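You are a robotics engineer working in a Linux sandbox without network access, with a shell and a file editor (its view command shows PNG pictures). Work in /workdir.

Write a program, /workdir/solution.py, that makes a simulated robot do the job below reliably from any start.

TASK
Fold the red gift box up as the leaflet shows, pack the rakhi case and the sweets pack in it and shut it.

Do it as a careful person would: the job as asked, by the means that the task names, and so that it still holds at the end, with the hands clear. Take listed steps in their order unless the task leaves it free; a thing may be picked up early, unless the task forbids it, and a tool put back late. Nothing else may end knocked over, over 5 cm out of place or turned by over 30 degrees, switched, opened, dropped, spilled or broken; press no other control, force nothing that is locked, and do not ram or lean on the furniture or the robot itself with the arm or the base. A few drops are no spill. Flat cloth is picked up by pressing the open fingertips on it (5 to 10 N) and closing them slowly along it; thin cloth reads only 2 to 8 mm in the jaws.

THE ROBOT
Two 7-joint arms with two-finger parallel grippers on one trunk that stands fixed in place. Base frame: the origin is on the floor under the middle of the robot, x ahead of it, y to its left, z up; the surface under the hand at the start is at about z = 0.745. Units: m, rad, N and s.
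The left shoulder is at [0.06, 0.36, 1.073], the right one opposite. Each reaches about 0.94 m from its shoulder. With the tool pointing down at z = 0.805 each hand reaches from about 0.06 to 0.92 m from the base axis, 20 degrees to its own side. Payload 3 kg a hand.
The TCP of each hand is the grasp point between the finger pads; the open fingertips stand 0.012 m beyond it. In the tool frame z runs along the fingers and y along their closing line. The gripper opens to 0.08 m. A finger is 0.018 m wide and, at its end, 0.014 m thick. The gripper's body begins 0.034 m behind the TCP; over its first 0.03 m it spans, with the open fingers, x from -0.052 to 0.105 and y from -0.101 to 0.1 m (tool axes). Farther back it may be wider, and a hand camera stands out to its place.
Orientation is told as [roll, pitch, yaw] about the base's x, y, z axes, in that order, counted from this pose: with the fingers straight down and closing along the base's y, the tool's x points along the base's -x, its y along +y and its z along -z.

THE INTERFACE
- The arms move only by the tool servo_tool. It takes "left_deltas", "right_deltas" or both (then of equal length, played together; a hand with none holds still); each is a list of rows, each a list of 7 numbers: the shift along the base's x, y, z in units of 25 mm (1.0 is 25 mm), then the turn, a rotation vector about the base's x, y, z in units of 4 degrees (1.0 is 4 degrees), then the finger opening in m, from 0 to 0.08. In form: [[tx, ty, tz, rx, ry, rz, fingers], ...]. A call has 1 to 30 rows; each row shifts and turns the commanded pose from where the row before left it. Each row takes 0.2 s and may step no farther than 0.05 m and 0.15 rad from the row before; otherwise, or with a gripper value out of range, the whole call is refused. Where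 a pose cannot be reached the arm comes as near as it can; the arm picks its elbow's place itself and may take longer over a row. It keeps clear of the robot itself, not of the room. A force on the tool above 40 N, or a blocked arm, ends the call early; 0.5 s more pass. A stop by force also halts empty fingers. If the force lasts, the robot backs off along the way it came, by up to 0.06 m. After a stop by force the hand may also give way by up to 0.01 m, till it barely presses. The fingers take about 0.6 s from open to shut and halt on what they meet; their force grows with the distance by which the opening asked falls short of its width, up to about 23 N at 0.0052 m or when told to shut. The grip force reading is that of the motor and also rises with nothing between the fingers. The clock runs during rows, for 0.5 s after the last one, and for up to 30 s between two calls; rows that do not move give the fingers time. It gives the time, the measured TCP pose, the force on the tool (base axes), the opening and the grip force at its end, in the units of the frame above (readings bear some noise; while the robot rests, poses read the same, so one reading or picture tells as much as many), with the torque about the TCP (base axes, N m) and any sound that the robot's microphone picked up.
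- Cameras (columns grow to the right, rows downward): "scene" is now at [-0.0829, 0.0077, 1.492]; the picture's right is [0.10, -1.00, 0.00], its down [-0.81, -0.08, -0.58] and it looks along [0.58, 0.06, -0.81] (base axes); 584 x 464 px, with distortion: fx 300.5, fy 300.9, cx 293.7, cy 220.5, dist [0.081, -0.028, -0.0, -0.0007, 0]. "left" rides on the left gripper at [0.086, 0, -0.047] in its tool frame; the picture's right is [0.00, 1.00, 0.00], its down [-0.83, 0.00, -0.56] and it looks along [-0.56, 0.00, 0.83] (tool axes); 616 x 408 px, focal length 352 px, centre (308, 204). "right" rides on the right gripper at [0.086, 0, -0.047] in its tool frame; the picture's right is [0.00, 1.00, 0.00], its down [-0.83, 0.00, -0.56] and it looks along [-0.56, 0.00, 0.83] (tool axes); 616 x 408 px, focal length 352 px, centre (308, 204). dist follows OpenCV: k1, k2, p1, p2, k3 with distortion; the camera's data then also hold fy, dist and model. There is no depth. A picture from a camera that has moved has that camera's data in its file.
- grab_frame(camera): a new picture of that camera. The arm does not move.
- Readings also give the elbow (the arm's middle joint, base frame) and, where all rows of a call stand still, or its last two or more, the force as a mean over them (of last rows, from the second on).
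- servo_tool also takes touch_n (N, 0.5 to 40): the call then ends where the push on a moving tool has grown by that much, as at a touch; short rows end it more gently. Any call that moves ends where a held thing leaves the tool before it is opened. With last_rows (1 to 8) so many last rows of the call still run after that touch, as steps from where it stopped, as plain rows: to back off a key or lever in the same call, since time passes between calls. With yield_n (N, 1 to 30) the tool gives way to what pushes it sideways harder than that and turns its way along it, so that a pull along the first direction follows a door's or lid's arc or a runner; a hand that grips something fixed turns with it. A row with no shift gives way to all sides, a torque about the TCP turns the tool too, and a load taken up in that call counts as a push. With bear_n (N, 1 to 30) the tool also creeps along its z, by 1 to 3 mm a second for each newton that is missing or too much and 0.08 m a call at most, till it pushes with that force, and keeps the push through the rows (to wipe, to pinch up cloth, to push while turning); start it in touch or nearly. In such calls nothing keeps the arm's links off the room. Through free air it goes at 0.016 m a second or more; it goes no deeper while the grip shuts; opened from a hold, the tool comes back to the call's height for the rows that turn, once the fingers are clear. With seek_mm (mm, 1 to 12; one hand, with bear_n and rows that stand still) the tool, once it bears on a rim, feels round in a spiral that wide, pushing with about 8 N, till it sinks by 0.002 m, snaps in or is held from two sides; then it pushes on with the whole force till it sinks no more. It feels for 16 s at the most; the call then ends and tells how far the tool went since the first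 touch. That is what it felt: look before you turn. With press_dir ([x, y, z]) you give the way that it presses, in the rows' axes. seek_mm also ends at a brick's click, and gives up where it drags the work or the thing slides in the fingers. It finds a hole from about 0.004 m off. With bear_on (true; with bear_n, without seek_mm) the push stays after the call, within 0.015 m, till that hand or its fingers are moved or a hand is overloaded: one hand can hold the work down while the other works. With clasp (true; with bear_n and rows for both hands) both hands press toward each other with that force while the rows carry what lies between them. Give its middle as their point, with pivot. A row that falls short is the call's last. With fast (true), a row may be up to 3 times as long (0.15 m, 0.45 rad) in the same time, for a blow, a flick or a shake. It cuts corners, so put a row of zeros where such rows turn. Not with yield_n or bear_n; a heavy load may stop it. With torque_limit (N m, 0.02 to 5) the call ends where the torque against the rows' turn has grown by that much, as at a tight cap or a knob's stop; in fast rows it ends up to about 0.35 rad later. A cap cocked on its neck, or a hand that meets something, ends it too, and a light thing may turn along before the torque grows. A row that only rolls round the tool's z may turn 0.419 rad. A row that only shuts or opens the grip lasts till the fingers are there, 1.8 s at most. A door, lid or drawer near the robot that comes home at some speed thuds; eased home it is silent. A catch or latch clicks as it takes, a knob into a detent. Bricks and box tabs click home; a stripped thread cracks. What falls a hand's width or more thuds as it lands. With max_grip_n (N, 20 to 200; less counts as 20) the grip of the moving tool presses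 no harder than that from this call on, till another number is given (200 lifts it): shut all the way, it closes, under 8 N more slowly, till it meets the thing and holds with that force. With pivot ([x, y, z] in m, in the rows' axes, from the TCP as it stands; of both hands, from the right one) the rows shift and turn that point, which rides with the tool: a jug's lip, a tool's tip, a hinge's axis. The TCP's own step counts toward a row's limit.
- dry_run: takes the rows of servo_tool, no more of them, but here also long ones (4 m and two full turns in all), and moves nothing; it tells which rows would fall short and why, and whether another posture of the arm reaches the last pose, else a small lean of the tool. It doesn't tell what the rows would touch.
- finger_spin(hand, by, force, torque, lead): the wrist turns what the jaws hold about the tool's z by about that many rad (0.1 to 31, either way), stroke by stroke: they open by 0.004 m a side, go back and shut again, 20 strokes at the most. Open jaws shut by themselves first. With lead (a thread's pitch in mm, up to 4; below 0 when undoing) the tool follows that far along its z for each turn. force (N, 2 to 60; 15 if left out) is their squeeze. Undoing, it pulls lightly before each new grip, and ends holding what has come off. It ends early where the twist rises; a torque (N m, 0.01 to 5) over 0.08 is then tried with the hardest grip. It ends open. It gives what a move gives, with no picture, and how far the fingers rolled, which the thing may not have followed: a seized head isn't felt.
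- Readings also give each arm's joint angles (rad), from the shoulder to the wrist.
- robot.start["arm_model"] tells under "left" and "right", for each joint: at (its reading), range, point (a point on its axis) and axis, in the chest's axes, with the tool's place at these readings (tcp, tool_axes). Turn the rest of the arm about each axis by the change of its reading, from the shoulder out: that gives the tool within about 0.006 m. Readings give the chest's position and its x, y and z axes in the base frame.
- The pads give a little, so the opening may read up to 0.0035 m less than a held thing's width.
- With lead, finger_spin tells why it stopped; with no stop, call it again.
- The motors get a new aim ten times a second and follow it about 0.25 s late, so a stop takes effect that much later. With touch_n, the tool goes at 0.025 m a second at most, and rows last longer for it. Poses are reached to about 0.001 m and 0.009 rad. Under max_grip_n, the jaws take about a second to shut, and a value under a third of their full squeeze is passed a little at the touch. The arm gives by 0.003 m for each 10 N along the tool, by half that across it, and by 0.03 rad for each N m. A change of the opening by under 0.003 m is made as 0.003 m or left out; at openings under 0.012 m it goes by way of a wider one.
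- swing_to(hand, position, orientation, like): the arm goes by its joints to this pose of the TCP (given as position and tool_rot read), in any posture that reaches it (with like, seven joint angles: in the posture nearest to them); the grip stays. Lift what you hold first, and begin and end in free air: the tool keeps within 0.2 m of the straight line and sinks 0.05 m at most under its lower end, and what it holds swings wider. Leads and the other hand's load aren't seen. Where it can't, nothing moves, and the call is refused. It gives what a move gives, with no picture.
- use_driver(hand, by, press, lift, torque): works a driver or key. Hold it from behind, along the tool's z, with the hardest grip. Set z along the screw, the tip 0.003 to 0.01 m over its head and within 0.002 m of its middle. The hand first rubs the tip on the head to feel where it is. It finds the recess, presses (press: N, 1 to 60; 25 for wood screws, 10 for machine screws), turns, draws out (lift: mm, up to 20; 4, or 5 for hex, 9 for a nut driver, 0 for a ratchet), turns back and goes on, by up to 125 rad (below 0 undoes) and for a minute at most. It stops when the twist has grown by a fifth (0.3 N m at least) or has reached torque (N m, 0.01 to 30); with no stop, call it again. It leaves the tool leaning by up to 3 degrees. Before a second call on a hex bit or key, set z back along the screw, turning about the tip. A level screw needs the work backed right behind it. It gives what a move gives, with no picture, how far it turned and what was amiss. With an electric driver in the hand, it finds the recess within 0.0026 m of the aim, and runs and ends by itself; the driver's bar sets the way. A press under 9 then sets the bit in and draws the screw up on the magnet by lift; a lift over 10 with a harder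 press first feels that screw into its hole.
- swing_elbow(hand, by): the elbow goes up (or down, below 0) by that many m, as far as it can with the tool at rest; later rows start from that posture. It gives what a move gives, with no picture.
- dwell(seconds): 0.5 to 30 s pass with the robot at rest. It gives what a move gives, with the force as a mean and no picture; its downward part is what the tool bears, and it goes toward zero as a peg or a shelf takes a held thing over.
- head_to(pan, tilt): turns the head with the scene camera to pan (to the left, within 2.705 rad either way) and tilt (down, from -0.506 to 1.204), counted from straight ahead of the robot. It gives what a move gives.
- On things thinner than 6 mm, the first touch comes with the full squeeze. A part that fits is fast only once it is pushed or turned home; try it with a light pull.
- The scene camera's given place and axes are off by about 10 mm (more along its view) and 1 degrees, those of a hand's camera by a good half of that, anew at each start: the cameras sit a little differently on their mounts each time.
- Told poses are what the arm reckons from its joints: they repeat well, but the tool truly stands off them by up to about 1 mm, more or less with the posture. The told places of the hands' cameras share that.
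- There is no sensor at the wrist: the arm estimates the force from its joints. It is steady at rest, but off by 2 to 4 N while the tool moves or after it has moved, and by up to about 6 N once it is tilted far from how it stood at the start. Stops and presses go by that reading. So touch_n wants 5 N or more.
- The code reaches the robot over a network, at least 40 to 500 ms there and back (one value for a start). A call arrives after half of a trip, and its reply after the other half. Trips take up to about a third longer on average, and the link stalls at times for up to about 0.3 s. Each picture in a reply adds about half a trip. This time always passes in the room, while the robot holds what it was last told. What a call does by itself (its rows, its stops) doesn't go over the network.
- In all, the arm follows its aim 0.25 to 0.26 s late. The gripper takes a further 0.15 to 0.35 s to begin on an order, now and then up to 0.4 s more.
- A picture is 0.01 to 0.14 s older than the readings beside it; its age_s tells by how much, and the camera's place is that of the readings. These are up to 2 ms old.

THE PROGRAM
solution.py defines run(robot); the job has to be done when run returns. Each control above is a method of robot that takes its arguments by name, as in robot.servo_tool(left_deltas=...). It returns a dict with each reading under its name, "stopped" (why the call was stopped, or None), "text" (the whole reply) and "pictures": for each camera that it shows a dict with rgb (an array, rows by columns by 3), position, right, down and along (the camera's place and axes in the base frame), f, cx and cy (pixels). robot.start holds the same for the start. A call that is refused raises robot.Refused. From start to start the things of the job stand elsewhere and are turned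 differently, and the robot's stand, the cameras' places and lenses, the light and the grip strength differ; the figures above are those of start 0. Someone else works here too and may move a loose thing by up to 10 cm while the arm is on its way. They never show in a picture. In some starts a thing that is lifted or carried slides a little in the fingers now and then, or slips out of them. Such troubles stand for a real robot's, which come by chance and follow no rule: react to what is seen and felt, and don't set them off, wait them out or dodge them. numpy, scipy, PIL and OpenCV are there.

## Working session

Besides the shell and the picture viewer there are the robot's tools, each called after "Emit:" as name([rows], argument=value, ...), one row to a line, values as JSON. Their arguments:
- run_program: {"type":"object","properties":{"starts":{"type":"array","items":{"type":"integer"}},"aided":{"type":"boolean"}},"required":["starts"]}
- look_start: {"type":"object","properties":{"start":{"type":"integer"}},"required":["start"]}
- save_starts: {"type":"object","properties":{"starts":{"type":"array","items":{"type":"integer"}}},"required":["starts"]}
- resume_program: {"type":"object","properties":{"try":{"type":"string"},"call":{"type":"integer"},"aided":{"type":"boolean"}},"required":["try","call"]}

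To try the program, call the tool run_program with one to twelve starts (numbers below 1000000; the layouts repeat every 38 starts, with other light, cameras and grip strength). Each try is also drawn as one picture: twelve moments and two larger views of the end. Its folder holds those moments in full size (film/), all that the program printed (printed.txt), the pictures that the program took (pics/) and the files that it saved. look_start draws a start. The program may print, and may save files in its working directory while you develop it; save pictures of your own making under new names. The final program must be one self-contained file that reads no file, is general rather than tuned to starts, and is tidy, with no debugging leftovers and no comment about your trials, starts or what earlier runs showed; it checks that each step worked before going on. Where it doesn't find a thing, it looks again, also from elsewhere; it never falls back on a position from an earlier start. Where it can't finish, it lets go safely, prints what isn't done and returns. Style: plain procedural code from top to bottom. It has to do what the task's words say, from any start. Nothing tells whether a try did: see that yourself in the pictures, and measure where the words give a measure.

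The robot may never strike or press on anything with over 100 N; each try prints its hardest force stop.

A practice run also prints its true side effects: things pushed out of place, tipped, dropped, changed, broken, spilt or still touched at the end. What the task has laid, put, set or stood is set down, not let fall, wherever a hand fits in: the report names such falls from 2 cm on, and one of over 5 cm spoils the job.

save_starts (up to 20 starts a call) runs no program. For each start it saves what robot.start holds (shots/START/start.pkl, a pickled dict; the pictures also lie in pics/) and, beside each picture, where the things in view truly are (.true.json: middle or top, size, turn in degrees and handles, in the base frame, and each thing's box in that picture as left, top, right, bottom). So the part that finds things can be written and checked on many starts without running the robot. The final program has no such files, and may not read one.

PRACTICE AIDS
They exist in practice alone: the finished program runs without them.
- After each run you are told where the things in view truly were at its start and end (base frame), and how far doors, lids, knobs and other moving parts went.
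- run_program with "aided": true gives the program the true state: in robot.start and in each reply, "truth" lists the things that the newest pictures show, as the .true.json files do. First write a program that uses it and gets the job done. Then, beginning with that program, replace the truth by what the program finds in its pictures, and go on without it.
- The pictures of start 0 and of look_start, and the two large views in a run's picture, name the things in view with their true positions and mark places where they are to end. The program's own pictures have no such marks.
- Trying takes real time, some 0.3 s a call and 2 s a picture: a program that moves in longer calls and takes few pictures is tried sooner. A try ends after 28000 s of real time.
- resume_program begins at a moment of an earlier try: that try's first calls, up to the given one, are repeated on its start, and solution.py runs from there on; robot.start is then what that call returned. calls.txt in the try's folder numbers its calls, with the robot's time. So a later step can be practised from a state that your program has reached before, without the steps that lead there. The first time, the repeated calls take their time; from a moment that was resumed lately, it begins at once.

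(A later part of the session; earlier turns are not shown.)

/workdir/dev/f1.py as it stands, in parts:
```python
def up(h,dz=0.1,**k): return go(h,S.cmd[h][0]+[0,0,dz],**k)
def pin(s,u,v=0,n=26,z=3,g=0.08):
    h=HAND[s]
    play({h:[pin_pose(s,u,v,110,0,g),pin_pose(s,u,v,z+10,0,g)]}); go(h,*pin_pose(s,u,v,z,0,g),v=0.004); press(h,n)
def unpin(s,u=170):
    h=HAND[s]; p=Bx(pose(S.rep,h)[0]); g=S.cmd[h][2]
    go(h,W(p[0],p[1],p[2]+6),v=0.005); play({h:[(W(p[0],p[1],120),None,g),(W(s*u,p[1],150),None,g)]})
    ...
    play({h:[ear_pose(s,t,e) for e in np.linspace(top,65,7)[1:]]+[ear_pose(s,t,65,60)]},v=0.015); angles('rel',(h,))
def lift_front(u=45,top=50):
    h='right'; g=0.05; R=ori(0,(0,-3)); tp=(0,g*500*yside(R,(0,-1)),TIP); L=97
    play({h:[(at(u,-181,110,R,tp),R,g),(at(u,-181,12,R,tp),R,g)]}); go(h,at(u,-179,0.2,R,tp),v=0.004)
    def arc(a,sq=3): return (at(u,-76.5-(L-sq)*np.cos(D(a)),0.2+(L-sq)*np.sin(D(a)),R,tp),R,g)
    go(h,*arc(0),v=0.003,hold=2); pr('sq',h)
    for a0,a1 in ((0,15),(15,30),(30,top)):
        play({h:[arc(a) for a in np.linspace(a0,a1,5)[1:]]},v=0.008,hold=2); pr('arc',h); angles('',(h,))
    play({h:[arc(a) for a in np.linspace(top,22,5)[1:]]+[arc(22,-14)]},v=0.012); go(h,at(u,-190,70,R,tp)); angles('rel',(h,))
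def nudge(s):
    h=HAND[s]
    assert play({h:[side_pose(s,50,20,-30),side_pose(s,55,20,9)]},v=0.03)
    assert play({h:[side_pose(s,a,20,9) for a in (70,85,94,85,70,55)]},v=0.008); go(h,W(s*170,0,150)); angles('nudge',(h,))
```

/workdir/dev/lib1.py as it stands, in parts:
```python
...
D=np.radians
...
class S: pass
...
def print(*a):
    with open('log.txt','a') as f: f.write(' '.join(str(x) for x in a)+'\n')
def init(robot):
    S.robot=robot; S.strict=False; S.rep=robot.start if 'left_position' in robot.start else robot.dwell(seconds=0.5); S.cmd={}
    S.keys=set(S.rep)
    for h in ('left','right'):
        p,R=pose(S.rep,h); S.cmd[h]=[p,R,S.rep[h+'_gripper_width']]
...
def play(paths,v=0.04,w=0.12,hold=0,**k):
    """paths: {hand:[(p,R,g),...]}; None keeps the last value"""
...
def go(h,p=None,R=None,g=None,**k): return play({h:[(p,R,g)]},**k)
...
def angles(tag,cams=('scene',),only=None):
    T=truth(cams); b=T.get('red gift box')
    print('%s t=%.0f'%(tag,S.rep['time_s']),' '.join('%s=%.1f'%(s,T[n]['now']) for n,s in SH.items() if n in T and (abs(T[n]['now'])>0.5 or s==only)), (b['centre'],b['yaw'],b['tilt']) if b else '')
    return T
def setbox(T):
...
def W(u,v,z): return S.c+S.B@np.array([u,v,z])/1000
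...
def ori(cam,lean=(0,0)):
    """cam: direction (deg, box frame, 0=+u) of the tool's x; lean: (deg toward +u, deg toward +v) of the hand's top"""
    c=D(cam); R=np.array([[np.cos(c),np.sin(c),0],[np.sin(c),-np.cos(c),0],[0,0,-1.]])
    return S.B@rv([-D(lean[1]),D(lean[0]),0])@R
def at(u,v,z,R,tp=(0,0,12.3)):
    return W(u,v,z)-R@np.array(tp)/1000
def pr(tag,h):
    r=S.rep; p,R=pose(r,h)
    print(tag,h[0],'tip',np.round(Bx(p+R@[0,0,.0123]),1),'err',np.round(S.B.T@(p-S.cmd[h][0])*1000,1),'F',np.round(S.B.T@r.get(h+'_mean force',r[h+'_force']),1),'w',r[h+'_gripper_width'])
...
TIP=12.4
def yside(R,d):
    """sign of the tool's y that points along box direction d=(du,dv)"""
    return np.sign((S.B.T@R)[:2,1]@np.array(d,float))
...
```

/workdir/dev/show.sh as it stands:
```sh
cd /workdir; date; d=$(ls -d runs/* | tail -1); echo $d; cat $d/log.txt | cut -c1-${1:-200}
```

```bash
cd /workdir/dev; cat >> f1.py <<'EOF'
def front_pose(v,z,lean,g,u=45):
    """leading edge of the rear finger at (v,z)"""
    R=ori(0,(0,-lean)); return (at(u,v,z,R,(0,(g*500+13.2)*yside(R,(0,1)),TIP)),R,g)
def chain_pose(a,lean,d,sq,g):
    c,n=np.cos(D(a)),np.sin(D(a))
    if a<90-lean: q=(97-sq)*np.array([c,n])+1.5*np.array([n,-c])-d*np.array([np.sin(D(lean)),np.cos(D(lean))])
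    else: q=(97-d)*np.array([c,n])+(1.5-sq)*np.array([n,-c])
    return front_pose(-76.5-q[0],1.5+q[1],lean,g)
def over_pose(psi,rho,lean,g):
    a=D(psi); v=-76.5+6.7*np.sin(a/2)+rho*np.sin(a)-1.5*np.cos(a); z=46.6+6.7*np.cos(a/2)+rho*np.cos(a)+1.5*np.sin(a)
    return front_pose(v,z,lean,g)
EOF
cat > e16.py <<'EOF'
def run(robot):
    init(robot)
    setbox(angles('start',('scene',)))
    pin(-1,-55,n=20); lift_front(); unpin(-1,55); pin(-1,-45,85,n=24); setbox(angles('',('right','left')))
    h='right'; g=0.04
    play({h:[front_pose(-190,70,15,g),front_pose(-185,28,15,g)]},v=0.02)
    for a,lean,d,sq in ((25,15,12,1),(35,15,12,2),(50,15,12,2),(65,15,12,1),(80,15,12,0),(90,15,12,0)):
        assert go(h,*chain_pose(a,lean,d,sq,g),v=0.008,hold=2); pr('a%d'%a,h); angles('',(h,))
    for psi,rho,lean in ((15,33,12),(30,33,9),(45,34,6),(60,35,3),(75,37,0),(90,39,0)):
        assert go(h,*over_pose(psi,rho,lean,g),v=0.006,hold=2); pr('p%d'%psi,h); angles('',(h,))
    for v,z in ((-33,44),(-35,38),(-38,32),(-41,26)):
        assert go(h,*front_pose(v,z,0,g),v=0.004,hold=2); pr('d%d'%z,h); angles('',(h,))
    R=ori(0)
    for g,z in ((0.028,26),(0.02,20),(0.02,14),(0.012,14),(0,14)):
        assert go(h,at(45,-73.2,z,R),R,g,v=0.004,hold=5); pr('g',h); angles('',(h,))
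    go(h,g=0.03,hold=4); angles('open',(h,)); up(h,v=0.01); unpin(-1); go(h,W(170,-100,150)); angles('end',('scene',h))
EOF
cat lib1.py f1.py e16.py > ../solution.py
```

```text
(no output)
```

Emit:
resume_program(try="023_start14", call=135, aided=true)

```text
start 14: the program ran to its end; ended at 307 s after 74 calls; force stops 0; side effects: none; picture: runs/025_start14/film.png
truly, at the start (base frame, m): red gift box middle [0.475, -0.02, 0.746], turned -89.0 degrees; rakhi case middle [0.553, 0.188, 0.754], turned -168.0 degrees; red gift box inside top [0.477, -0.02, 0.748], turned -89.0 degrees; sweets pack middle [0.553, -0.249, 0.754], turned 146.0 degrees; red gift box right back ear middle [0.576, -0.123, 0.746], turned to 0.0 degrees (shut 90.0, open 0.0); red gift box right side middle [0.477, -0.125, 0.746], turned to 0.0 degrees (shut 90.0, open 0.0); red gift box right lid wing middle [0.673, -0.111, 0.746], turned to 0.0 degrees (shut 90.0, open 0.0); red gift box right front ear middle [0.375, -0.126, 0.746], turned to -0.0 degrees (shut 90.0, open 0.0); red gift box back wall middle [0.575, -0.019, 0.746], turned to -0.0 degrees (shut 90.0, open 0.0); orange t-shirt middle [0.721, 0.405, 0.777], its own corners (two of the hem, then the upper outer ends) [[0.642, 0.4, 0.746], [0.714, 0.408, 0.746], [0.77, 0.306, 0.746], [0.666, 0.482, 0.746]], the middle of its top edge [0.805, 0.382, 0.75], 20% lying open; red gift box left back ear middle [0.572, 0.085, 0.746], turned to 0.0 degrees (shut 90.0, open 0.0); red gift box left lid wing middle [0.67, 0.077, 0.746], turned to 0.0 degrees (shut 90.0, open 0.0); red gift box lid middle [0.669, -0.017, 0.746], turned to 0.0 degrees (shut 90.0, open 0.0); red gift box left side middle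 [0.474, 0.084, 0.746], turned to 0.0 degrees (shut 90.0, open 0.0); red gift box front wall middle [0.376, -0.022, 0.746], turned to -0.0 degrees (shut 90.0, open 0.0); red gift box wall top middle [0.35, -0.023, 0.746], turned to -0.0 degrees (shut 90.0, open 0.0)
truly, at the end (base frame, m): red gift box middle [0.483, -0.023, 0.747], turned -89.0 degrees; rakhi case middle [0.553, 0.188, 0.754], turned -168.0 degrees; red gift box inside top [0.485, -0.023, 0.748], turned -89.0 degrees; sweets pack middle [0.553, -0.249, 0.754], turned 146.0 degrees; red gift box left back ear middle [0.558, 0.036, 0.771], turned to 83.5 degrees (shut 90.0, open 0.0); red gift box right front ear middle [0.408, -0.078, 0.77], turned to 84.3 degrees (shut 90.0, open 0.0); red gift box left side middle [0.482, 0.061, 0.769], turned to 85.4 degrees (shut 90.0, open 0.0); red gift box right side middle [0.484, -0.105, 0.769], turned to 87.5 degrees (shut 90.0, open 0.0); red gift box left lid wing middle [0.678, 0.074, 0.747], turned to 1.4 degrees (shut 90.0, open 0.0); red gift box front wall middle [0.384, -0.024, 0.747], turned to 0.3 degrees (shut 90.0, open 0.0); red gift box back wall middle [0.582, -0.021, 0.747], turned to -0.0 degrees (shut 90.0, open 0.0); red gift box wall top middle [0.358, -0.024, 0.747], turned to -0.4 degrees (shut 90.0, open 0.0); red gift box inner wall middle [0.332, -0.025, 0.747], turned to -0.2 degrees (shut 90.0, open 0.0); red gift box left front ear middle [0.406, 0.031, 0.771], turned to 83.7 degrees (shut 90.0, open 0.0); red gift box right back ear middle [0.56, -0.079, 0.77], turned to 83.7 degrees (shut 90.0, open 0.0); red gift box lid middle [0.676, -0.02, 0.747], turned to 0.0 degrees (shut 90.0, open 0.0)
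truly, parts that move: red gift box right back ear turns from 90 (shut) to 0 (open) degrees: 0 at the start, -29 to 160.2 on the way, 83.7 at the end; red gift box right side turns from 90 (shut) to 0 (open) degrees: 0 at the start, 0 to 91.4 on the way, 87.5 at the end; red gift box right lid wing turns from 90 (shut) to 0 (open) degrees: 0 at the start, 0 to 1.4 on the way, 1.3 at the end; red gift box right front ear turns from 90 (shut) to 0 (open) degrees: -0 at the start, -29 to 160.7 on the way, 84.3 at the end; red gift box back wall turns from 90 (shut) to 0 (open) degrees: -0 at the start, -0 to -0 on the way, -0 at the end; red gift box left back ear turns from 90 (shut) to 0 (open) degrees: 0 at the start, 0 to 83.7 on the way, 83.5 at the end; red gift box left lid wing turns from 90 (shut) to 0 (open) degrees: 0 at the start, 0 to 1.4 on the way, 1.4 at the end; red gift box lid turns from 90 (shut) to 0 (open) degrees: 0 at the start, 0 to 0 on the way, 0 at the end
```

```bash
bash /workdir/dev/show.sh | sed 's/[LR]W=1.4//g; s/[LR]BE=[-0-9.]*//g'
```

```text
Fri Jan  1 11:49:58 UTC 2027
runs/025_start14
start t=232 LS=85.4 RS=87.5 LFE=83.7 RFE=84.2     ([0.483, -0.022, 0.747], -89.0, 0)
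sq r tip [  46.2 -148.3    1.7] err [ 1.2 -2.7  0.1] F [-0.  -5.  -0.7] w 0.0512
arc r tip [  46.8 -144.5   25.2] err [ 1.7 -2.1 -0.7] F [ 1.9 -4.4 -1.5] w 0.051
 t=243 LS=85.4 RS=87.5 LFE=83.7 RFE=84.2   FW=7.6 WT=6.5 IW=5.8   ([0.484, -0.022, 0.746], -89.0, 0)
arc r tip [  46.2 -132.9   48.2] err [ 1.1  0.1 -0.4] F [ 1.9  0.1 -1.5] w 0.0497
 t=245 LS=85.4 RS=87.5 LFE=83.7 RFE=84.2     ([0.484, -0.022, 0.746], -89.0, 0)
arc r tip [  46.7 -111.8   74.2] err [1.6 0.2 0.6] F [ 1.2 -0.1 -2.3] w 0.0497
 t=248 LS=85.4 RS=87.5 LFE=83.7 RFE=84.2     ([0.484, -0.022, 0.746], -89.0, 0)
rel t=251 LS=85.4 RS=87.5 LFE=83.7 RFE=84.2     ([0.484, -0.022, 0.746], -89.0, 0)
 t=258 LS=85.4 RS=87.5 LFE=83.7 RFE=84.2     ([0.483, -0.022, 0.746], -89.0, 0)
a25 r tip [  46.7 -192.9   21.1] err [1.7 0.2 0.5] F [ 0.3 -0.3 -0.3] w 0.0398
 t=262 LS=85.4 RS=87.5 LFE=83.7 RFE=84.2     ([0.483, -0.022, 0.746], -89.0, 0)
a35 r tip [  46.6 -184.1   34.6] err [ 1.6  0.  -0.1] F [0.9 1.1 0.8] w 0.0398
 t=264 LS=85.4 RS=87.5 LFE=83.7 RFE=84.2     ([0.483, -0.022, 0.746], -89.0, 0)
a50 r tip [  46.4 -167.4   53.6] err [1.4 0.3 0.4] F [ 0.8 -0.2 -1.8] w 0.0398
 t=266 LS=85.4 RS=87.5 LFE=83.7 RFE=84.2     ([0.483, -0.022, 0.746], -89.0, 0)
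a65 r tip [  46.2 -147.3   67.9] err [1.2 0.1 0.1] F [ 1.1  1.1 -3. ] w 0.0398
 t=268 LS=85.4 RS=87.5 LFE=83.7 RFE=84.2     ([0.483, -0.022, 0.746], -89.0, 0)
a80 r tip [  46.1 -124.4   76.6] err [1.1 0.4 0.2] F [-0.3  2.2 -1. ] w 0.0398
 t=269 LS=85.4 RS=87.5 LFE=83.7 RFE=84.2     ([0.483, -0.022, 0.746], -89.0, 0)
a90 r tip [  46.1 -110.1   78.1] err [ 1.1 -0.   0.1] F [ 1.   1.  -0.6] w 0.0398
 t=271 LS=85.4 RS=87.5 LFE=83.7 RFE=84.2     ([0.483, -0.022, 0.746], -89.0, 0)
p15 r tip [  46.5 -101.    78.3] err [ 1.5 -0.  -0.4] F [ 1.   0.7 -2. ] w 0.0398
 t=272 LS=85.4 RS=87.5 LFE=83.7 RFE=84.2     ([0.483, -0.022, 0.746], -89.0, 0)
p30 r tip [ 45.5 -92.5  77.6] err [ 0.6 -0.2  0.2] F [ 0.9  0.  -1.2] w 0.0398
 t=274 LS=85.4 RS=87.5 LFE=83.7 RFE=84.2     ([0.483, -0.022, 0.746], -89.0, 0)
p45 r tip [ 46.2 -83.8  74.3] err [ 1.2  0.2 -0.3] F [-0.8  1.  -1.7] w 0.0398
 t=276 LS=85.4 RS=87.5 LFE=83.7 RFE=84.2     ([0.483, -0.022, 0.746], -89.0, 0)
p60 r tip [ 45.4 -76.6  69.5] err [ 0.4  0.2 -0. ] F [ 0.5  0.4 -0.6] w 0.0398
 t=277 LS=85.4 RS=87.5 LFE=83.7 RFE=84.2     ([0.483, -0.022, 0.746], -89.0, 0)
p75 r tip [ 45.6 -70.1  63.2] err [0.6 0.2 0.2] F [ 0.1  0.6 -2. ] w 0.0398
 t=279 LS=85.4 RS=87.5 LFE=83.7 RFE=84.2     ([0.483, -0.023, 0.746], -89.0, 0)
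p90 r tip [ 45.7 -65.3  52.6] err [ 0.6  0.7 -0.3] F [ 0.2  0.4 -2.5] w 0.0398
 t=280 LS=85.4 RS=87.5 LFE=83.7 RFE=84.2     ([0.483, -0.023, 0.746], -89.0, 0)
d44 r tip [ 45.8 -66.2  43.7] err [ 0.7  0.  -0.4] F [-1.  -0.8 -3. ] w 0.0398
 t=282 LS=85.4 RS=87.5 LFE=83.7 RFE=84.2     ([0.483, -0.023, 0.746], -89.0, 0)
d38 r tip [ 45.7 -68.   37.6] err [ 0.6  0.2 -0.5] F [ 0.6  0.6 -2.9] w 0.0398
 t=283 LS=85.4 RS=87.5 LFE=83.7 RFE=84.2     ([0.483, -0.023, 0.746], -89.0, 0)
d32 r tip [ 45.7 -71.   32. ] err [ 0.7  0.2 -0.1] F [ 1.1  2.1 -1.4] w 0.0398
 t=285 LS=85.4 RS=87.5 LFE=83.7 RFE=84.2     ([0.483, -0.023, 0.746], -89.0, 0)
d26 r tip [ 45.6 -74.2  25.6] err [ 0.5  0.  -0.5] F [ 1.7  0.4 -3.1] w 0.0398
 t=286 LS=85.4 RS=87.5 LFE=83.7 RFE=84.2     ([0.483, -0.023, 0.746], -89.0, 0)
g r tip [ 45.6 -73.2  26. ] err [0.5 0.  0. ] F [ 2.1  0.9 -3.7] w 0.0277
 t=288 LS=85.4 RS=87.5 LFE=83.7 RFE=84.2     ([0.483, -0.023, 0.746], -89.0, 0)
g r tip [ 46.5 -73.1  20.1] err [1.4 0.1 0.1] F [ 1.3  1.4 -2. ] w 0.0197
 t=290 LS=85.4 RS=87.5 LFE=83.7 RFE=84.2     ([0.483, -0.023, 0.746], -89.0, 0)
g r tip [ 45.7 -72.7  13.5] err [ 0.6  0.5 -0.5] F [ 0.  -0.8 -2.3] w 0.0197
 t=292 LS=85.4 RS=87.5 LFE=83.7 RFE=84.2     ([0.483, -0.023, 0.746], -89.0, 0)
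g r tip [ 45.6 -73.   13.6] err [ 0.5  0.2 -0.4] F [-0.  -1.  -2.2] w 0.0118
 t=295 LS=85.4 RS=87.5 LFE=83.7 RFE=85.0     ([0.483, -0.023, 0.746], -89.0, 0)
g r tip [ 45.7 -73.2  13.7] err [ 0.6  0.  -0.3] F [ 0.2 -0.9 -2. ] w 0.0029
 t=297 LS=85.4 RS=87.5 LFE=83.7 RFE=90.1     ([0.483, -0.023, 0.746], -89.0, 0)
open t=299 LS=85.4 RS=87.5 LFE=83.7 RFE=84.3     ([0.483, -0.023, 0.746], -89.0, 0)
end t=307 LS=85.4 RS=87.5 LFE=83.7 RFE=84.3    ([0.483, -0.023, 0.747], -89.0, 0)
```

```bash
cd /workdir/dev; python3 - <<'EOF'
s=open('f1.py').read()
i=s.index('def lift_front'); j=s.index('def nudge')
s=s[:i]+'''def lift_front(u=45,top=60):
    h='right'; g=0.05; R=ori(0,(0,-3)); tp=(0,g*500*yside(R,(0,-1)),TIP); L=53.5
    play({h:[(at(u,-181,110,R,tp),R,g),(at(u,-181,12,R,tp),R,g)]}); go(h,at(u,-179,0.2,R,tp),v=0.004)
    def arc(a,sq=4): return (at(u,-120-(L-sq)*np.cos(D(a)),0.2+(L-sq)*np.sin(D(a)),R,tp),R,g)
    go(h,*arc(0),v=0.003,hold=2); pr('sq',h)
    for a0,a1 in ((0,15),(15,30),(30,45),(45,top)):
        play({h:[arc(a) for a in np.linspace(a0,a1,4)[1:]]},v=0.005,hold=2); pr('arc',h); angles('',(h,))
    play({h:[arc(a) for a in np.linspace(top,25,5)[1:]]+[arc(25,-14)]},v=0.012); go(h,at(u,-190,70,R,tp)); angles('rel',(h,))
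'''+s[j:]
open('f1.py','w').write(s)
EOF
cat > e16.py <<'EOF'
def run(robot):
    init(robot)
    setbox(angles('start',('scene',)))
    pin(-1,-55,n=24); lift_front(); unpin(-1,55); pin(-1,-45,85,n=24); setbox(angles('',('right','left')))
    h='right'; g=0.04
    play({h:[front_pose(-185,70,5,g),front_pose(-183,20,5,g)]},v=0.02); go(h,*front_pose(-180,7,5,g),v=0.005)
    for v,z,lean in ((-168,9,6),(-160,20,9),(-150,33,12),(-135,50,15),(-115,68,15),(-95,78,15),(-75,81,12)):
        assert go(h,*front_pose(v,z,lean,g),v=0.008,hold=2); pr('v%d'%v,h); angles('',(h,))
    for psi,rho,lean in ((30,33,9),(60,35,3),(90,39,0)):
        assert go(h,*over_pose(psi,rho,lean,g),v=0.006,hold=2); pr('p%d'%psi,h); angles('',(h,))
    for v,z in ((-33,44),(-35,38),(-38,32),(-41,26)):
        assert go(h,*front_pose(v,z,0,g),v=0.004,hold=2); pr('d%d'%z,h); angles('',(h,))
    R=ori(0)
    for g,z in ((0.028,26),(0.02,20),(0.02,14),(0.012,14),(0,14)):
        assert go(h,at(45,-73.2,z,R),R,g,v=0.004,hold=5); pr('g',h); angles('',(h,))
    go(h,g=0.03,hold=4); angles('open',(h,)); up(h,v=0.01); unpin(-1); go(h,W(170,-100,150)); angles('end',('scene',h))
EOF
cat lib1.py f1.py e16.py > ../solution.py
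```

```text
(no output)
```

Emit:
resume_program(try="023_start14", call=135, aided=true)

```text
start 14: the program ran to its end; ended at 307 s after 73 calls; force stops 0; side effects: none; picture: runs/026_start14/film.png
truly, at the start (base frame, m): red gift box middle [0.475, -0.02, 0.746], turned -89.0 degrees; rakhi case middle [0.553, 0.188, 0.754], turned -168.0 degrees; red gift box inside top [0.477, -0.02, 0.748], turned -89.0 degrees; sweets pack middle [0.553, -0.249, 0.754], turned 146.0 degrees; red gift box right back ear middle [0.576, -0.123, 0.746], turned to 0.0 degrees (shut 90.0, open 0.0); red gift box right side middle [0.477, -0.125, 0.746], turned to 0.0 degrees (shut 90.0, open 0.0); red gift box right lid wing middle [0.673, -0.111, 0.746], turned to 0.0 degrees (shut 90.0, open 0.0); red gift box right front ear middle [0.375, -0.126, 0.746], turned to -0.0 degrees (shut 90.0, open 0.0); red gift box back wall middle [0.575, -0.019, 0.746], turned to -0.0 degrees (shut 90.0, open 0.0); orange t-shirt middle [0.721, 0.405, 0.777], its own corners (two of the hem, then the upper outer ends) [[0.642, 0.4, 0.746], [0.714, 0.408, 0.746], [0.77, 0.306, 0.746], [0.666, 0.482, 0.746]], the middle of its top edge [0.805, 0.382, 0.75], 20% lying open; red gift box left back ear middle [0.572, 0.085, 0.746], turned to 0.0 degrees (shut 90.0, open 0.0); red gift box left lid wing middle [0.67, 0.077, 0.746], turned to 0.0 degrees (shut 90.0, open 0.0); red gift box lid middle [0.669, -0.017, 0.746], turned to 0.0 degrees (shut 90.0, open 0.0); red gift box left side middle [0.474, 0.084, 0.746], turned to 0.0 degrees (shut 90.0, open 0.0); red gift box front wall middle [0.376, -0.022, 0.746], turned to -0.0 degrees (shut 90.0, open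 0.0); red gift box wall top middle [0.35, -0.023, 0.746], turned to -0.0 degrees (shut 90.0, open 0.0)
truly, at the end (base frame, m): red gift box middle [0.483, -0.023, 0.747], turned -89.0 degrees; rakhi case middle [0.553, 0.188, 0.754], turned -168.0 degrees; red gift box inside top [0.484, -0.023, 0.748], turned -89.0 degrees; sweets pack middle [0.553, -0.249, 0.754], turned 146.0 degrees; red gift box left back ear middle [0.558, 0.037, 0.771], turned to 83.5 degrees (shut 90.0, open 0.0); red gift box right front ear middle [0.407, -0.078, 0.77], turned to 84.3 degrees (shut 90.0, open 0.0); red gift box left side middle [0.481, 0.06, 0.769], turned to 85.4 degrees (shut 90.0, open 0.0); red gift box right side middle [0.484, -0.105, 0.769], turned to 87.5 degrees (shut 90.0, open 0.0); red gift box left lid wing middle [0.677, 0.075, 0.747], turned to 1.4 degrees (shut 90.0, open 0.0); red gift box back wall middle [0.582, -0.021, 0.746], turned to -0.0 degrees (shut 90.0, open 0.0); red gift box front wall middle [0.383, -0.025, 0.747], turned to 0.5 degrees (shut 90.0, open 0.0); red gift box wall top middle [0.357, -0.025, 0.747], turned to 0.2 degrees (shut 90.0, open 0.0); red gift box inner wall middle [0.332, -0.025, 0.747], turned to -0.2 degrees (shut 90.0, open 0.0); red gift box left front ear middle [0.405, 0.031, 0.771], turned to 83.7 degrees (shut 90.0, open 0.0); red gift box right back ear middle [0.56, -0.079, 0.77], turned to 83.7 degrees (shut 90.0, open 0.0); red gift box lid middle [0.676, -0.02, 0.747], turned to 0.0 degrees (shut 90.0, open 0.0)
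truly, parts that move: red gift box right back ear turns from 90 (shut) to 0 (open) degrees: 0 at the start, 0 to 83.7 on the way, 83.7 at the end; red gift box right side turns from 90 (shut) to 0 (open) degrees: 0 at the start, 0 to 87.5 on the way, 87.5 at the end; red gift box right lid wing turns from 90 (shut) to 0 (open) degrees: 0 at the start, 0 to 1.4 on the way, 1.3 at the end; red gift box right front ear turns from 90 (shut) to 0 (open) degrees: -0 at the start, -0 to 90.2 on the way, 84.3 at the end; red gift box back wall turns from 90 (shut) to 0 (open) degrees: -0 at the start, -0 to -0 on the way, -0 at the end; red gift box left back ear turns from 90 (shut) to 0 (open) degrees: 0 at the start, 0 to 83.6 on the way, 83.5 at the end; red gift box left lid wing turns from 90 (shut) to 0 (open) degrees: 0 at the start, 0 to 1.4 on the way, 1.4 at the end; red gift box lid turns from 90 (shut) to 0 (open) degrees: 0 at the start, 0 to 0 on the way, 0 at the end
```

```bash
bash /workdir/dev/show.sh | sed 's/[LR]W=1.[34]//g; s/[LR]BE=[-0-9.]*//g' | paste - - | sed 's/  */ /g; s/err \[[^]]*\]//'
```

```text
Fri Jan 1 11:53:01 UTC 2027	runs/026_start14
start t=232 LS=85.4 RS=87.5 LFE=83.7 RFE=84.2 ([0.483, -0.022, 0.747], -89.0, 0)	sq r tip [ 46.4 -147.9 1.7]  F [ 0.3 -8.1 1.3] w 0.0517
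arc r tip [ 47.2 -146. 13.3]  F [ 3.8 -9.5 -0.6] w 0.0518	 t=244 LS=85.4 RS=87.5 LFE=83.7 RFE=84.2 FW=3.4 WT=3.6 IW=3.2 ([0.484, -0.022, 0.746], -89.0, 0)
arc r tip [ 47.3 -141.6 25.7]  F [ 4.8 -11.3 0.6] w 0.0521	 t=245 LS=85.4 RS=87.5 LFE=83.7 RFE=84.2 FW=4.3 WT=10.2 IW=9.7 ([0.484, -0.022, 0.746], -89.0, 0)
arc r tip [ 46.2 -129.3 36.1]  F [-0. 0.9 -1.9] w 0.0497	 t=247 LS=85.4 RS=87.5 LFE=83.7 RFE=84.2 ([0.485, -0.022, 0.746], -89.0, 0)
arc r tip [ 46. -119. 44.2]  F [ 0.3 1. -3.3] w 0.0497	 t=249 LS=85.4 RS=87.5 LFE=83.7 RFE=84.2 ([0.485, -0.022, 0.746], -89.0, 0)
rel t=252 LS=85.4 RS=87.5 LFE=83.7 RFE=84.2 ([0.484, -0.022, 0.746], -89.0, 0)	 t=259 LS=85.4 RS=87.5 LFE=83.7 RFE=84.2 ([0.483, -0.023, 0.746], -89.0, 0)
v-168 r tip [ 46.2 -201.1 5.4]  F [ 2.7 2. -1.1] w 0.0398	 t=264 LS=85.4 RS=87.5 LFE=83.7 RFE=84.2 ([0.483, -0.023, 0.746], -89.0, 0)
v-160 r tip [ 46.2 -192.3 14.7]  F [ 1.9 -0.4 -2.3] w 0.0398	 t=265 LS=85.4 RS=87.5 LFE=83.7 RFE=84.2 ([0.483, -0.023, 0.746], -89.0, 0)
v-150 r tip [ 46.4 -182. 26.2]  F [ 0.1 -0. -2.6] w 0.0398	 t=267 LS=85.4 RS=87.5 LFE=83.7 RFE=84.2 ([0.483, -0.023, 0.746], -89.0, 0)
v-135 r tip [ 46.6 -167.2 41.2]  F [ 0.1 0.6 -2.4] w 0.0398	 t=269 LS=85.4 RS=87.5 LFE=83.7 RFE=84.2 ([0.483, -0.023, 0.746], -89.0, 0)
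v-115 r tip [ 46.5 -146.8 59.3]  F [-0.4 1.4 -0.5] w 0.0398	 t=271 LS=85.4 RS=87.5 LFE=83.7 RFE=84.2 ([0.483, -0.023, 0.746], -89.0, 0)
v-95 r tip [ 46.6 -126.7 69.6]  F [ 0.4 0.1 -1.5] w 0.0398	 t=272 LS=85.4 RS=87.5 LFE=83.7 RFE=84.2 ([0.483, -0.023, 0.746], -89.0, 0)
v-75 r tip [ 46.7 -107.6 74.1]  F [ 0.6 -0.2 -0.1] w 0.0398	 t=274 LS=85.4 RS=87.5 LFE=83.7 RFE=84.2 ([0.483, -0.023, 0.746], -89.0, 0)
p30 r tip [ 46.7 -92.1 77. ]  F [-1.1 0.4 -0.9] w 0.0398	 t=276 LS=85.4 RS=87.5 LFE=83.7 RFE=84.2 ([0.483, -0.023, 0.746], -89.0, 0)
p60 r tip [ 46.3 -76.9 69.1]  F [-1.6 1.2 -4.2] w 0.0398	 t=278 LS=85.4 RS=87.5 LFE=83.7 RFE=84.2 ([0.483, -0.023, 0.746], -89.0, 0)
p90 r tip [ 45.8 -65.6 52.3]  F [ 1.8 0.4 -2.5] w 0.0398	 t=280 LS=85.4 RS=87.5 LFE=83.7 RFE=84.2 ([0.483, -0.023, 0.746], -89.0, 0)
d44 r tip [ 45.8 -65.4 44.3]  F [ 2.1 2. -1.6] w 0.0398	 t=281 LS=85.4 RS=87.5 LFE=83.7 RFE=84.2 ([0.483, -0.023, 0.746], -89.0, 0)
d38 r tip [ 46.4 -67.5 38.1]  F [-0.3 1.1 -1.7] w 0.0398	 t=283 LS=85.4 RS=87.5 LFE=83.7 RFE=84.2 ([0.483, -0.023, 0.746], -89.0, 0)
d32 r tip [ 45.6 -70.7 32.1]  F [-1. 1.8 -1.8] w 0.0398	 t=284 LS=85.4 RS=87.5 LFE=83.7 RFE=84.2 ([0.483, -0.023, 0.746], -89.0, 0)
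d26 r tip [ 46.1 -73.8 26.5]  F [ 1.1 1.6 -2.4] w 0.0398	 t=286 LS=85.4 RS=87.5 LFE=83.7 RFE=84.2 ([0.483, -0.023, 0.746], -89.0, 0)
g r tip [ 46. -72.9 25.7]  F [ 0.6 0.6 -1.1] w 0.0277	 t=288 LS=85.4 RS=87.5 LFE=83.7 RFE=84.2 ([0.483, -0.023, 0.746], -89.0, 0)
g r tip [ 45.8 -72.6 20. ]  F [ 1.4 -0.4 -1.3] w 0.0197	 t=290 LS=85.4 RS=87.5 LFE=83.7 RFE=84.2 ([0.483, -0.023, 0.746], -89.0, 0)
g r tip [ 46. -72.9 13.9]  F [ 0.5 1.4 -2.1] w 0.0197	 t=292 LS=85.4 RS=87.5 LFE=83.7 RFE=84.2 ([0.483, -0.023, 0.746], -89.0, 0)
g r tip [ 45.8 -73.1 14.1]  F [ 0.5 1.3 -2. ] w 0.0118	 t=294 LS=85.4 RS=87.5 LFE=83.7 RFE=85.4 ([0.483, -0.023, 0.746], -89.0, 0)
g r tip [ 45.9 -73.5 13.9]  F [ 0.5 -0.5 -1.7] w 0.0029	 t=297 LS=85.4 RS=87.5 LFE=83.7 RFE=90.2 ([0.483, -0.023, 0.746], -89.0, 0)
open t=299 LS=85.4 RS=87.5 LFE=83.7 RFE=84.3 ([0.483, -0.023, 0.746], -89.0, 0)	end t=306 LS=85.4 RS=87.5 LFE=83.7 RFE=84.3 ([0.483, -0.023, 0.747], -89.0, 0)
```

```bash
cd /workdir/dev; python3 - <<'EOF'
s=open('f1.py').read()
i=s.index('def lift_front'); j=s.index('def nudge')
s=s[:i]+'''def pad_lift(h,cam,P,out,L,top,back,want=1.4,step=7,g=0.05,log=True):
    P=np.array(P,float); out=np.array(out,float)
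    R=ori(cam,3*out); tp=(0,g*500*yside(R,out),TIP)
    def arc(a,r):
        q=P+out*((L+r)*np.cos(D(a))-L); return (at(q[0],q[1],0.2+(L+r)*np.sin(D(a)),R,tp),R,g)
    p=arc(0,8)[0]
    play({h:[(p+[0,0,0.11],R,g),(p+[0,0,0.012],R,g)]}); go(h,p,v=0.004)
    w0=S.rep[h+'_gripper_width']; r=0; 
    def load(): return (S.rep[h+'_gripper_width']-w0)*1000
    for i in range(6):
        go(h,*arc(0,r),v=0.003,hold=1)
        if abs(load()-want)<0.25: break
        r-=np.clip((want-load())/0.42,-2.5,2.5)
    print('contact r=%.1f w=%.1f'%(r,load()))
    n=int(np.ceil(D(top)*L/step)); path=[]; drift=0
    for a in np.linspace(0,top,n+1)[1:]:
        e=np.clip((want-load())/0.42,-2,2); drift=0.6*drift+0.3*e; r-=0.7*e+drift
        assert go(h,*arc(a,r),v=0.005); path.append((a,r))
        if log: angles('a=%.0f r=%.1f w=%.1f'%(a,r,load()),(h,))
        if load()<0.15: print('LOST'); return False
    play({h:[arc(a,r+2) for a,r in path[::-1] if a>back]+[arc(back,15)]},v=0.008); 
    go(h,S.cmd[h][0]+[0,0,0.05]); angles('rel',(h,)); return True
'''+s[j:]
open('f1.py','w').write(s)
s=open('e16.py').read()
s=s.replace("lift_front();","assert pad_lift('right',0,(45,-173.5),(0,-1),65,42,10);")
open('e16.py','w').write(s)
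EOF
cat lib1.py f1.py e16.py > ../solution.py; cat > sh2.sh <<'EOF'
bash /workdir/dev/show.sh 300 | sed -E "s/ ($1)=[-0-9.]*//g; s/err \[[^]]*\]//; s/  */ /g; s/, 0\.74[67]\]/]/"
EOF
```

```text
(no output)
```

Emit:
resume_program(try="023_start14", call=135, aided=true)

```text
start 14: the program crashed; ended at 252 s after 24 calls; force stops 0; side effects: post box is still touched; picture: runs/027_start14/film.png
truly, at the start (base frame, m): red gift box middle [0.475, -0.02, 0.746], turned -89.0 degrees; rakhi case middle [0.553, 0.188, 0.754], turned -168.0 degrees; red gift box inside top [0.477, -0.02, 0.748], turned -89.0 degrees; sweets pack middle [0.553, -0.249, 0.754], turned 146.0 degrees; red gift box right back ear middle [0.576, -0.123, 0.746], turned to 0.0 degrees (shut 90.0, open 0.0); red gift box right side middle [0.477, -0.125, 0.746], turned to 0.0 degrees (shut 90.0, open 0.0); red gift box right lid wing middle [0.673, -0.111, 0.746], turned to 0.0 degrees (shut 90.0, open 0.0); red gift box right front ear middle [0.375, -0.126, 0.746], turned to -0.0 degrees (shut 90.0, open 0.0); red gift box back wall middle [0.575, -0.019, 0.746], turned to -0.0 degrees (shut 90.0, open 0.0); orange t-shirt middle [0.721, 0.405, 0.777], its own corners (two of the hem, then the upper outer ends) [[0.642, 0.4, 0.746], [0.714, 0.408, 0.746], [0.77, 0.306, 0.746], [0.666, 0.482, 0.746]], the middle of its top edge [0.805, 0.382, 0.75], 20% lying open; red gift box left back ear middle [0.572, 0.085, 0.746], turned to 0.0 degrees (shut 90.0, open 0.0); red gift box left lid wing middle [0.67, 0.077, 0.746], turned to 0.0 degrees (shut 90.0, open 0.0); red gift box lid middle [0.669, -0.017, 0.746], turned to 0.0 degrees (shut 90.0, open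 0.0); red gift box left side middle [0.474, 0.084, 0.746], turned to 0.0 degrees (shut 90.0, open 0.0); red gift box front wall middle [0.376, -0.022, 0.746], turned to -0.0 degrees (shut 90.0, open 0.0); red gift box wall top middle [0.35, -0.023, 0.746], turned to -0.0 degrees (shut 90.0, open 0.0)
truly, at the end (base frame, m): red gift box middle [0.484, -0.022, 0.746], turned -89.0 degrees; rakhi case middle [0.553, 0.188, 0.754], turned -168.0 degrees; red gift box inside top [0.485, -0.022, 0.748], turned -89.0 degrees; red gift box left side middle [0.482, 0.061, 0.769], turned to 85.4 degrees (shut 90.0, open 0.0); red gift box right front ear middle [0.408, -0.077, 0.77], turned to 84.2 degrees (shut 90.0, open 0.0); red gift box wall top middle [0.359, -0.024, 0.747], turned to -0.2 degrees (shut 90.0, open 0.0); red gift box inner wall middle [0.333, -0.025, 0.748], turned to -0.1 degrees (shut 90.0, open 0.0); red gift box left back ear middle [0.559, 0.037, 0.771], turned to 83.5 degrees (shut 90.0, open 0.0); red gift box left front ear middle [0.407, 0.032, 0.771], turned to 83.7 degrees (shut 90.0, open 0.0); red gift box front wall middle [0.384, -0.024, 0.747], turned to 1.0 degrees (shut 90.0, open 0.0); red gift box back wall middle [0.583, -0.021, 0.746], turned to 0.0 degrees (shut 90.0, open 0.0); red gift box right back ear middle [0.561, -0.078, 0.77], turned to 83.7 degrees (shut 90.0, open 0.0); red gift box right side middle [0.485, -0.105, 0.769], turned to 87.5 degrees (shut 90.0, open 0.0); red gift box left lid wing middle [0.678, 0.075, 0.747], turned to 1.4 degrees (shut 90.0, open 0.0); red gift box lid middle [0.677, -0.019, 0.747], turned to -0.0 degrees (shut 90.0, open 0.0); red gift box right lid wing middle [0.681, -0.113, 0.747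], turned to 1.4 degrees (shut 90.0, open 0.0)
truly, parts that move: red gift box right back ear turns from 90 (shut) to 0 (open) degrees: 0 at the start, 0 to 83.7 on the way, 83.7 at the end; red gift box right side turns from 90 (shut) to 0 (open) degrees: 0 at the start, 0 to 87.5 on the way, 87.5 at the end; red gift box right lid wing turns from 90 (shut) to 0 (open) degrees: 0 at the start, 0 to 1.4 on the way, 1.4 at the end; red gift box right front ear turns from 90 (shut) to 0 (open) degrees: -0 at the start, -0 to 84.2 on the way, 84.2 at the end; red gift box back wall turns from 90 (shut) to 0 (open) degrees: -0 at the start, -0 to -0 on the way, 0 at the end; red gift box left back ear turns from 90 (shut) to 0 (open) degrees: 0 at the start, 0 to 83.6 on the way, 83.5 at the end; red gift box left lid wing turns from 90 (shut) to 0 (open) degrees: 0 at the start, 0 to 1.4 on the way, 1.4 at the end; red gift box lid turns from 90 (shut) to 0 (open) degrees: 0 at the start, 0 to 0 on the way, -0 at the end
Traceback (most recent call last):
  File "solution.py", line 178, in run
    pin(-1,-55,n=24); assert pad_lift('right',0,(45,-173.5),(0,-1),65,42,10); unpin(-1,55); pin(-1,-45,85,n=24); setbox(angles('',('right','left')))
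                             ~~~~~~~~^^^^^^^^^^^^^^^^^^^^^^^^^^^^^^^^^^^^^^^
AssertionError
```

```bash
bash /workdir/dev/sh2.sh 'LW|RW|LBE|RBE'
```

```text
Fri Jan 1 11:55:07 UTC 2027
runs/027_start14
start t=232 LS=85.4 RS=87.5 LFE=83.7 RFE=84.2 ([0.483, -0.022], -89.0, 0)
contact r=-1.4 w=1.4
a=6 r=-1.4 w=1.2 t=245 LS=85.4 RS=87.5 LFE=83.7 RFE=84.2 FW=2.6 WT=1.0 IW=0.7 ([0.483, -0.022], -89.0, 0)
a=12 r=-1.9 w=1.4 t=246 LS=85.4 RS=87.5 LFE=83.7 RFE=84.2 FW=4.3 WT=2.8 IW=2.3 ([0.483, -0.022], -89.0, 0)
a=18 r=-2.0 w=1.8 t=248 LS=85.4 RS=87.5 LFE=83.7 RFE=84.2 FW=5.5 WT=5.4 IW=4.8 ([0.484, -0.022], -89.0, 0)
a=24 r=-1.1 w=1.6 t=249 LS=85.4 RS=87.5 LFE=83.7 RFE=84.2 FW=7.5 WT=7.8 IW=7.0 ([0.484, -0.022], -89.0, 0)
a=30 r=-0.5 w=1.6 t=250 LS=85.4 RS=87.5 LFE=83.7 RFE=84.2 FW=9.4 WT=9.5 IW=8.7 ([0.484, -0.022], -89.0, 0)
a=36 r=0.2 w=1.6 t=251 LS=85.4 RS=87.5 LFE=83.7 RFE=84.2 FW=10.8 WT=12.5 IW=11.5 ([0.484, -0.022], -89.0, 0)
a=42 r=0.8 w=0.1 t=252 LS=85.4 RS=87.5 LFE=83.7 RFE=84.2 FW=1.0 ([0.484, -0.022], -89.0, 0)
LOST
```

```bash
cd /workdir/dev
cat >> f1.py <<'EOF'
def front_second(u=45):
    h='right'; g=0.05; R=ori(0,(0,-4)); tp=(0,g*500*yside(R,(0,-1)),TIP)
    def P(phi,r): return (at(u,-76.5-r*np.cos(D(phi)),0.6+r*np.sin(D(phi)),R,tp),R,g)
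    assert go(h,P(0,106)[0]+[0,0,0.012],R,g); assert go(h,*P(0,104),v=0.004)
    pts=[(0,94.5),(8,93.5),(16,92),(24,90),(32,88),(42,85.5),(52,83),(62,81),(72,80)]
    for x in pts:
        assert go(h,*P(*x),v=0.004); angles('phi%d w=%.4f'%(x[0],S.rep[h+'_gripper_width']),(h,))
    play({h:[P(a,r+3) for a,r in pts[::-1] if a>20]+[P(20,110)]},v=0.008); angles('rel',(h,))
EOF
cat > e16.py <<'EOF'
def run(robot):
    init(robot)
    setbox(angles('start',('scene',)))
    pin(-1,-45,85,n=24); assert pad_lift('right',0,(45,-173.5),(0,-1),65,26,2,log=False); front_second()
EOF
cat lib1.py f1.py e16.py > ../solution.py
```

```text
(no output)
```

Emit:
resume_program(try="023_start14", call=135, aided=true)

```text
start 14: the program ran to its end; ended at 272 s after 39 calls; force stops 0; side effects: post box is still touched; post box lid is still touched; picture: runs/028_start14/film.png
truly, at the start (base frame, m): red gift box middle [0.475, -0.02, 0.746], turned -89.0 degrees; rakhi case middle [0.553, 0.188, 0.754], turned -168.0 degrees; red gift box inside top [0.477, -0.02, 0.748], turned -89.0 degrees; sweets pack middle [0.553, -0.249, 0.754], turned 146.0 degrees; red gift box right back ear middle [0.576, -0.123, 0.746], turned to 0.0 degrees (shut 90.0, open 0.0); red gift box right side middle [0.477, -0.125, 0.746], turned to 0.0 degrees (shut 90.0, open 0.0); red gift box right lid wing middle [0.673, -0.111, 0.746], turned to 0.0 degrees (shut 90.0, open 0.0); red gift box right front ear middle [0.375, -0.126, 0.746], turned to -0.0 degrees (shut 90.0, open 0.0); red gift box back wall middle [0.575, -0.019, 0.746], turned to -0.0 degrees (shut 90.0, open 0.0); orange t-shirt middle [0.721, 0.405, 0.777], its own corners (two of the hem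, then the upper outer ends) [[0.642, 0.4, 0.746], [0.714, 0.408, 0.746], [0.77, 0.306, 0.746], [0.666, 0.482, 0.746]], the middle of its top edge [0.805, 0.382, 0.75], 20% lying open; red gift box left back ear middle [0.572, 0.085, 0.746], turned to 0.0 degrees (shut 90.0, open 0.0); red gift box left lid wing middle [0.67, 0.077, 0.746], turned to 0.0 degrees (shut 90.0, open 0.0); red gift box lid middle [0.669, -0.017, 0.746], turned to 0.0 degrees (shut 90.0, open 0.0); red gift box left side middle [0.474, 0.084, 0.746], turned to 0.0 degrees (shut 90.0, open 0.0); red gift box front wall middle [0.376, -0.022, 0.746], turned to -0.0 degrees (shut 90.0, open 0.0); red gift box wall top middle [0.35, -0.023, 0.746], turned to -0.0 degrees (shut 90.0, open 0.0)
truly, at the end (base frame, m): red gift box middle [0.485, -0.023, 0.746], turned -89.0 degrees; rakhi case middle [0.553, 0.188, 0.754], turned -168.0 degrees; red gift box inside top [0.486, -0.023, 0.748], turned -89.0 degrees; red gift box left back ear middle [0.56, 0.036, 0.771], turned to 83.5 degrees (shut 90.0, open 0.0); red gift box back wall middle [0.584, -0.021, 0.746], turned to -0.0 degrees (shut 90.0, open 0.0); red gift box inner wall middle [0.339, -0.025, 0.769], turned to -0.4 degrees (shut 90.0, open 0.0); red gift box wall top middle [0.361, -0.025, 0.755], turned to 24.2 degrees (shut 90.0, open 0.0); red gift box right front ear middle [0.41, -0.078, 0.77], turned to 84.2 degrees (shut 90.0, open 0.0); red gift box front wall middle [0.386, -0.025, 0.75], turned to 8.8 degrees (shut 90.0, open 0.0); red gift box left side middle [0.483, 0.06, 0.769], turned to 85.4 degrees (shut 90.0, open 0.0); red gift box right back ear middle [0.562, -0.079, 0.77], turned to 83.7 degrees (shut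 90.0, open 0.0); red gift box lid middle [0.678, -0.02, 0.746], turned to 0.0 degrees (shut 90.0, open 0.0); red gift box left lid wing middle [0.679, 0.075, 0.747], turned to 1.4 degrees (shut 90.0, open 0.0); red gift box left front ear middle [0.407, 0.031, 0.771], turned to 83.7 degrees (shut 90.0, open 0.0); red gift box right side middle [0.486, -0.105, 0.769], turned to 87.5 degrees (shut 90.0, open 0.0); red gift box right lid wing middle [0.682, -0.114, 0.747], turned to 1.4 degrees (shut 90.0, open 0.0)
truly, parts that move: red gift box right back ear turns from 90 (shut) to 0 (open) degrees: 0 at the start, 0 to 83.7 on the way, 83.7 at the end; red gift box right side turns from 90 (shut) to 0 (open) degrees: 0 at the start, 0 to 87.5 on the way, 87.5 at the end; red gift box right lid wing turns from 90 (shut) to 0 (open) degrees: 0 at the start, 0 to 1.4 on the way, 1.4 at the end; red gift box right front ear turns from 90 (shut) to 0 (open) degrees: -0 at the start, -0 to 84.2 on the way, 84.2 at the end; red gift box back wall turns from 90 (shut) to 0 (open) degrees: -0 at the start, -0 to -0 on the way, -0 at the end; red gift box left back ear turns from 90 (shut) to 0 (open) degrees: 0 at the start, 0 to 83.6 on the way, 83.5 at the end; red gift box left lid wing turns from 90 (shut) to 0 (open) degrees: 0 at the start, 0 to 1.4 on the way, 1.4 at the end; red gift box lid turns from 90 (shut) to 0 (open) degrees: 0 at the start, 0 to 0 on the way, 0 at the end
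```

```bash
bash /workdir/dev/sh2.sh 'LW|RW|LBE|RBE|LS|RS|LFE|RFE'; tail -1 $(ls -d /workdir/runs/* | tail -1)/calls.txt
```

```text
Fri Jan 1 13:00:30 UTC 2027
runs/028_start14
start t=232 ([0.483, -0.022], -89.0, 0)
contact r=-3.1 w=1.2
rel t=252 WT=0.6 IW=0.7 ([0.484, -0.022], -89.0, 0)
phi0 w=0.0510 t=256 WT=0.6 IW=0.7 ([0.484, -0.022], -89.0, 0)
phi8 w=0.0511 t=257 FW=4.9 WT=3.4 IW=2.8 ([0.484, -0.023], -89.0, 0)
phi16 w=0.0517 t=259 FW=6.7 WT=9.1 IW=8.4 ([0.484, -0.023], -89.0, 0)
phi24 w=0.0517 t=260 FW=8.2 WT=14.9 IW=14.1 ([0.485, -0.023], -89.0, 0)
phi32 w=0.0510 t=262 FW=8.3 WT=30.6 IW=14.7 ([0.485, -0.023], -89.0, 0)
phi42 w=0.0504 t=263 FW=12.2 WT=41.6 IW=14.4 ([0.485, -0.023], -89.0, 0)
phi52 w=0.0503 t=265 FW=17.8 WT=49.6 IW=14.0 ([0.485, -0.023], -89.0, 0)
phi62 w=0.0503 t=266 FW=25.1 WT=56.5 IW=12.9 ([0.485, -0.023], -89.0, 0)
phi72 w=0.0501 t=268 FW=33.7 WT=60.3 IW=12.3 ([0.485, -0.023], -89.0, 0)
rel t=271 FW=8.8 WT=24.2 ([0.485, -0.023], -89.0, 0)
174 271.4 s grab_frame
```

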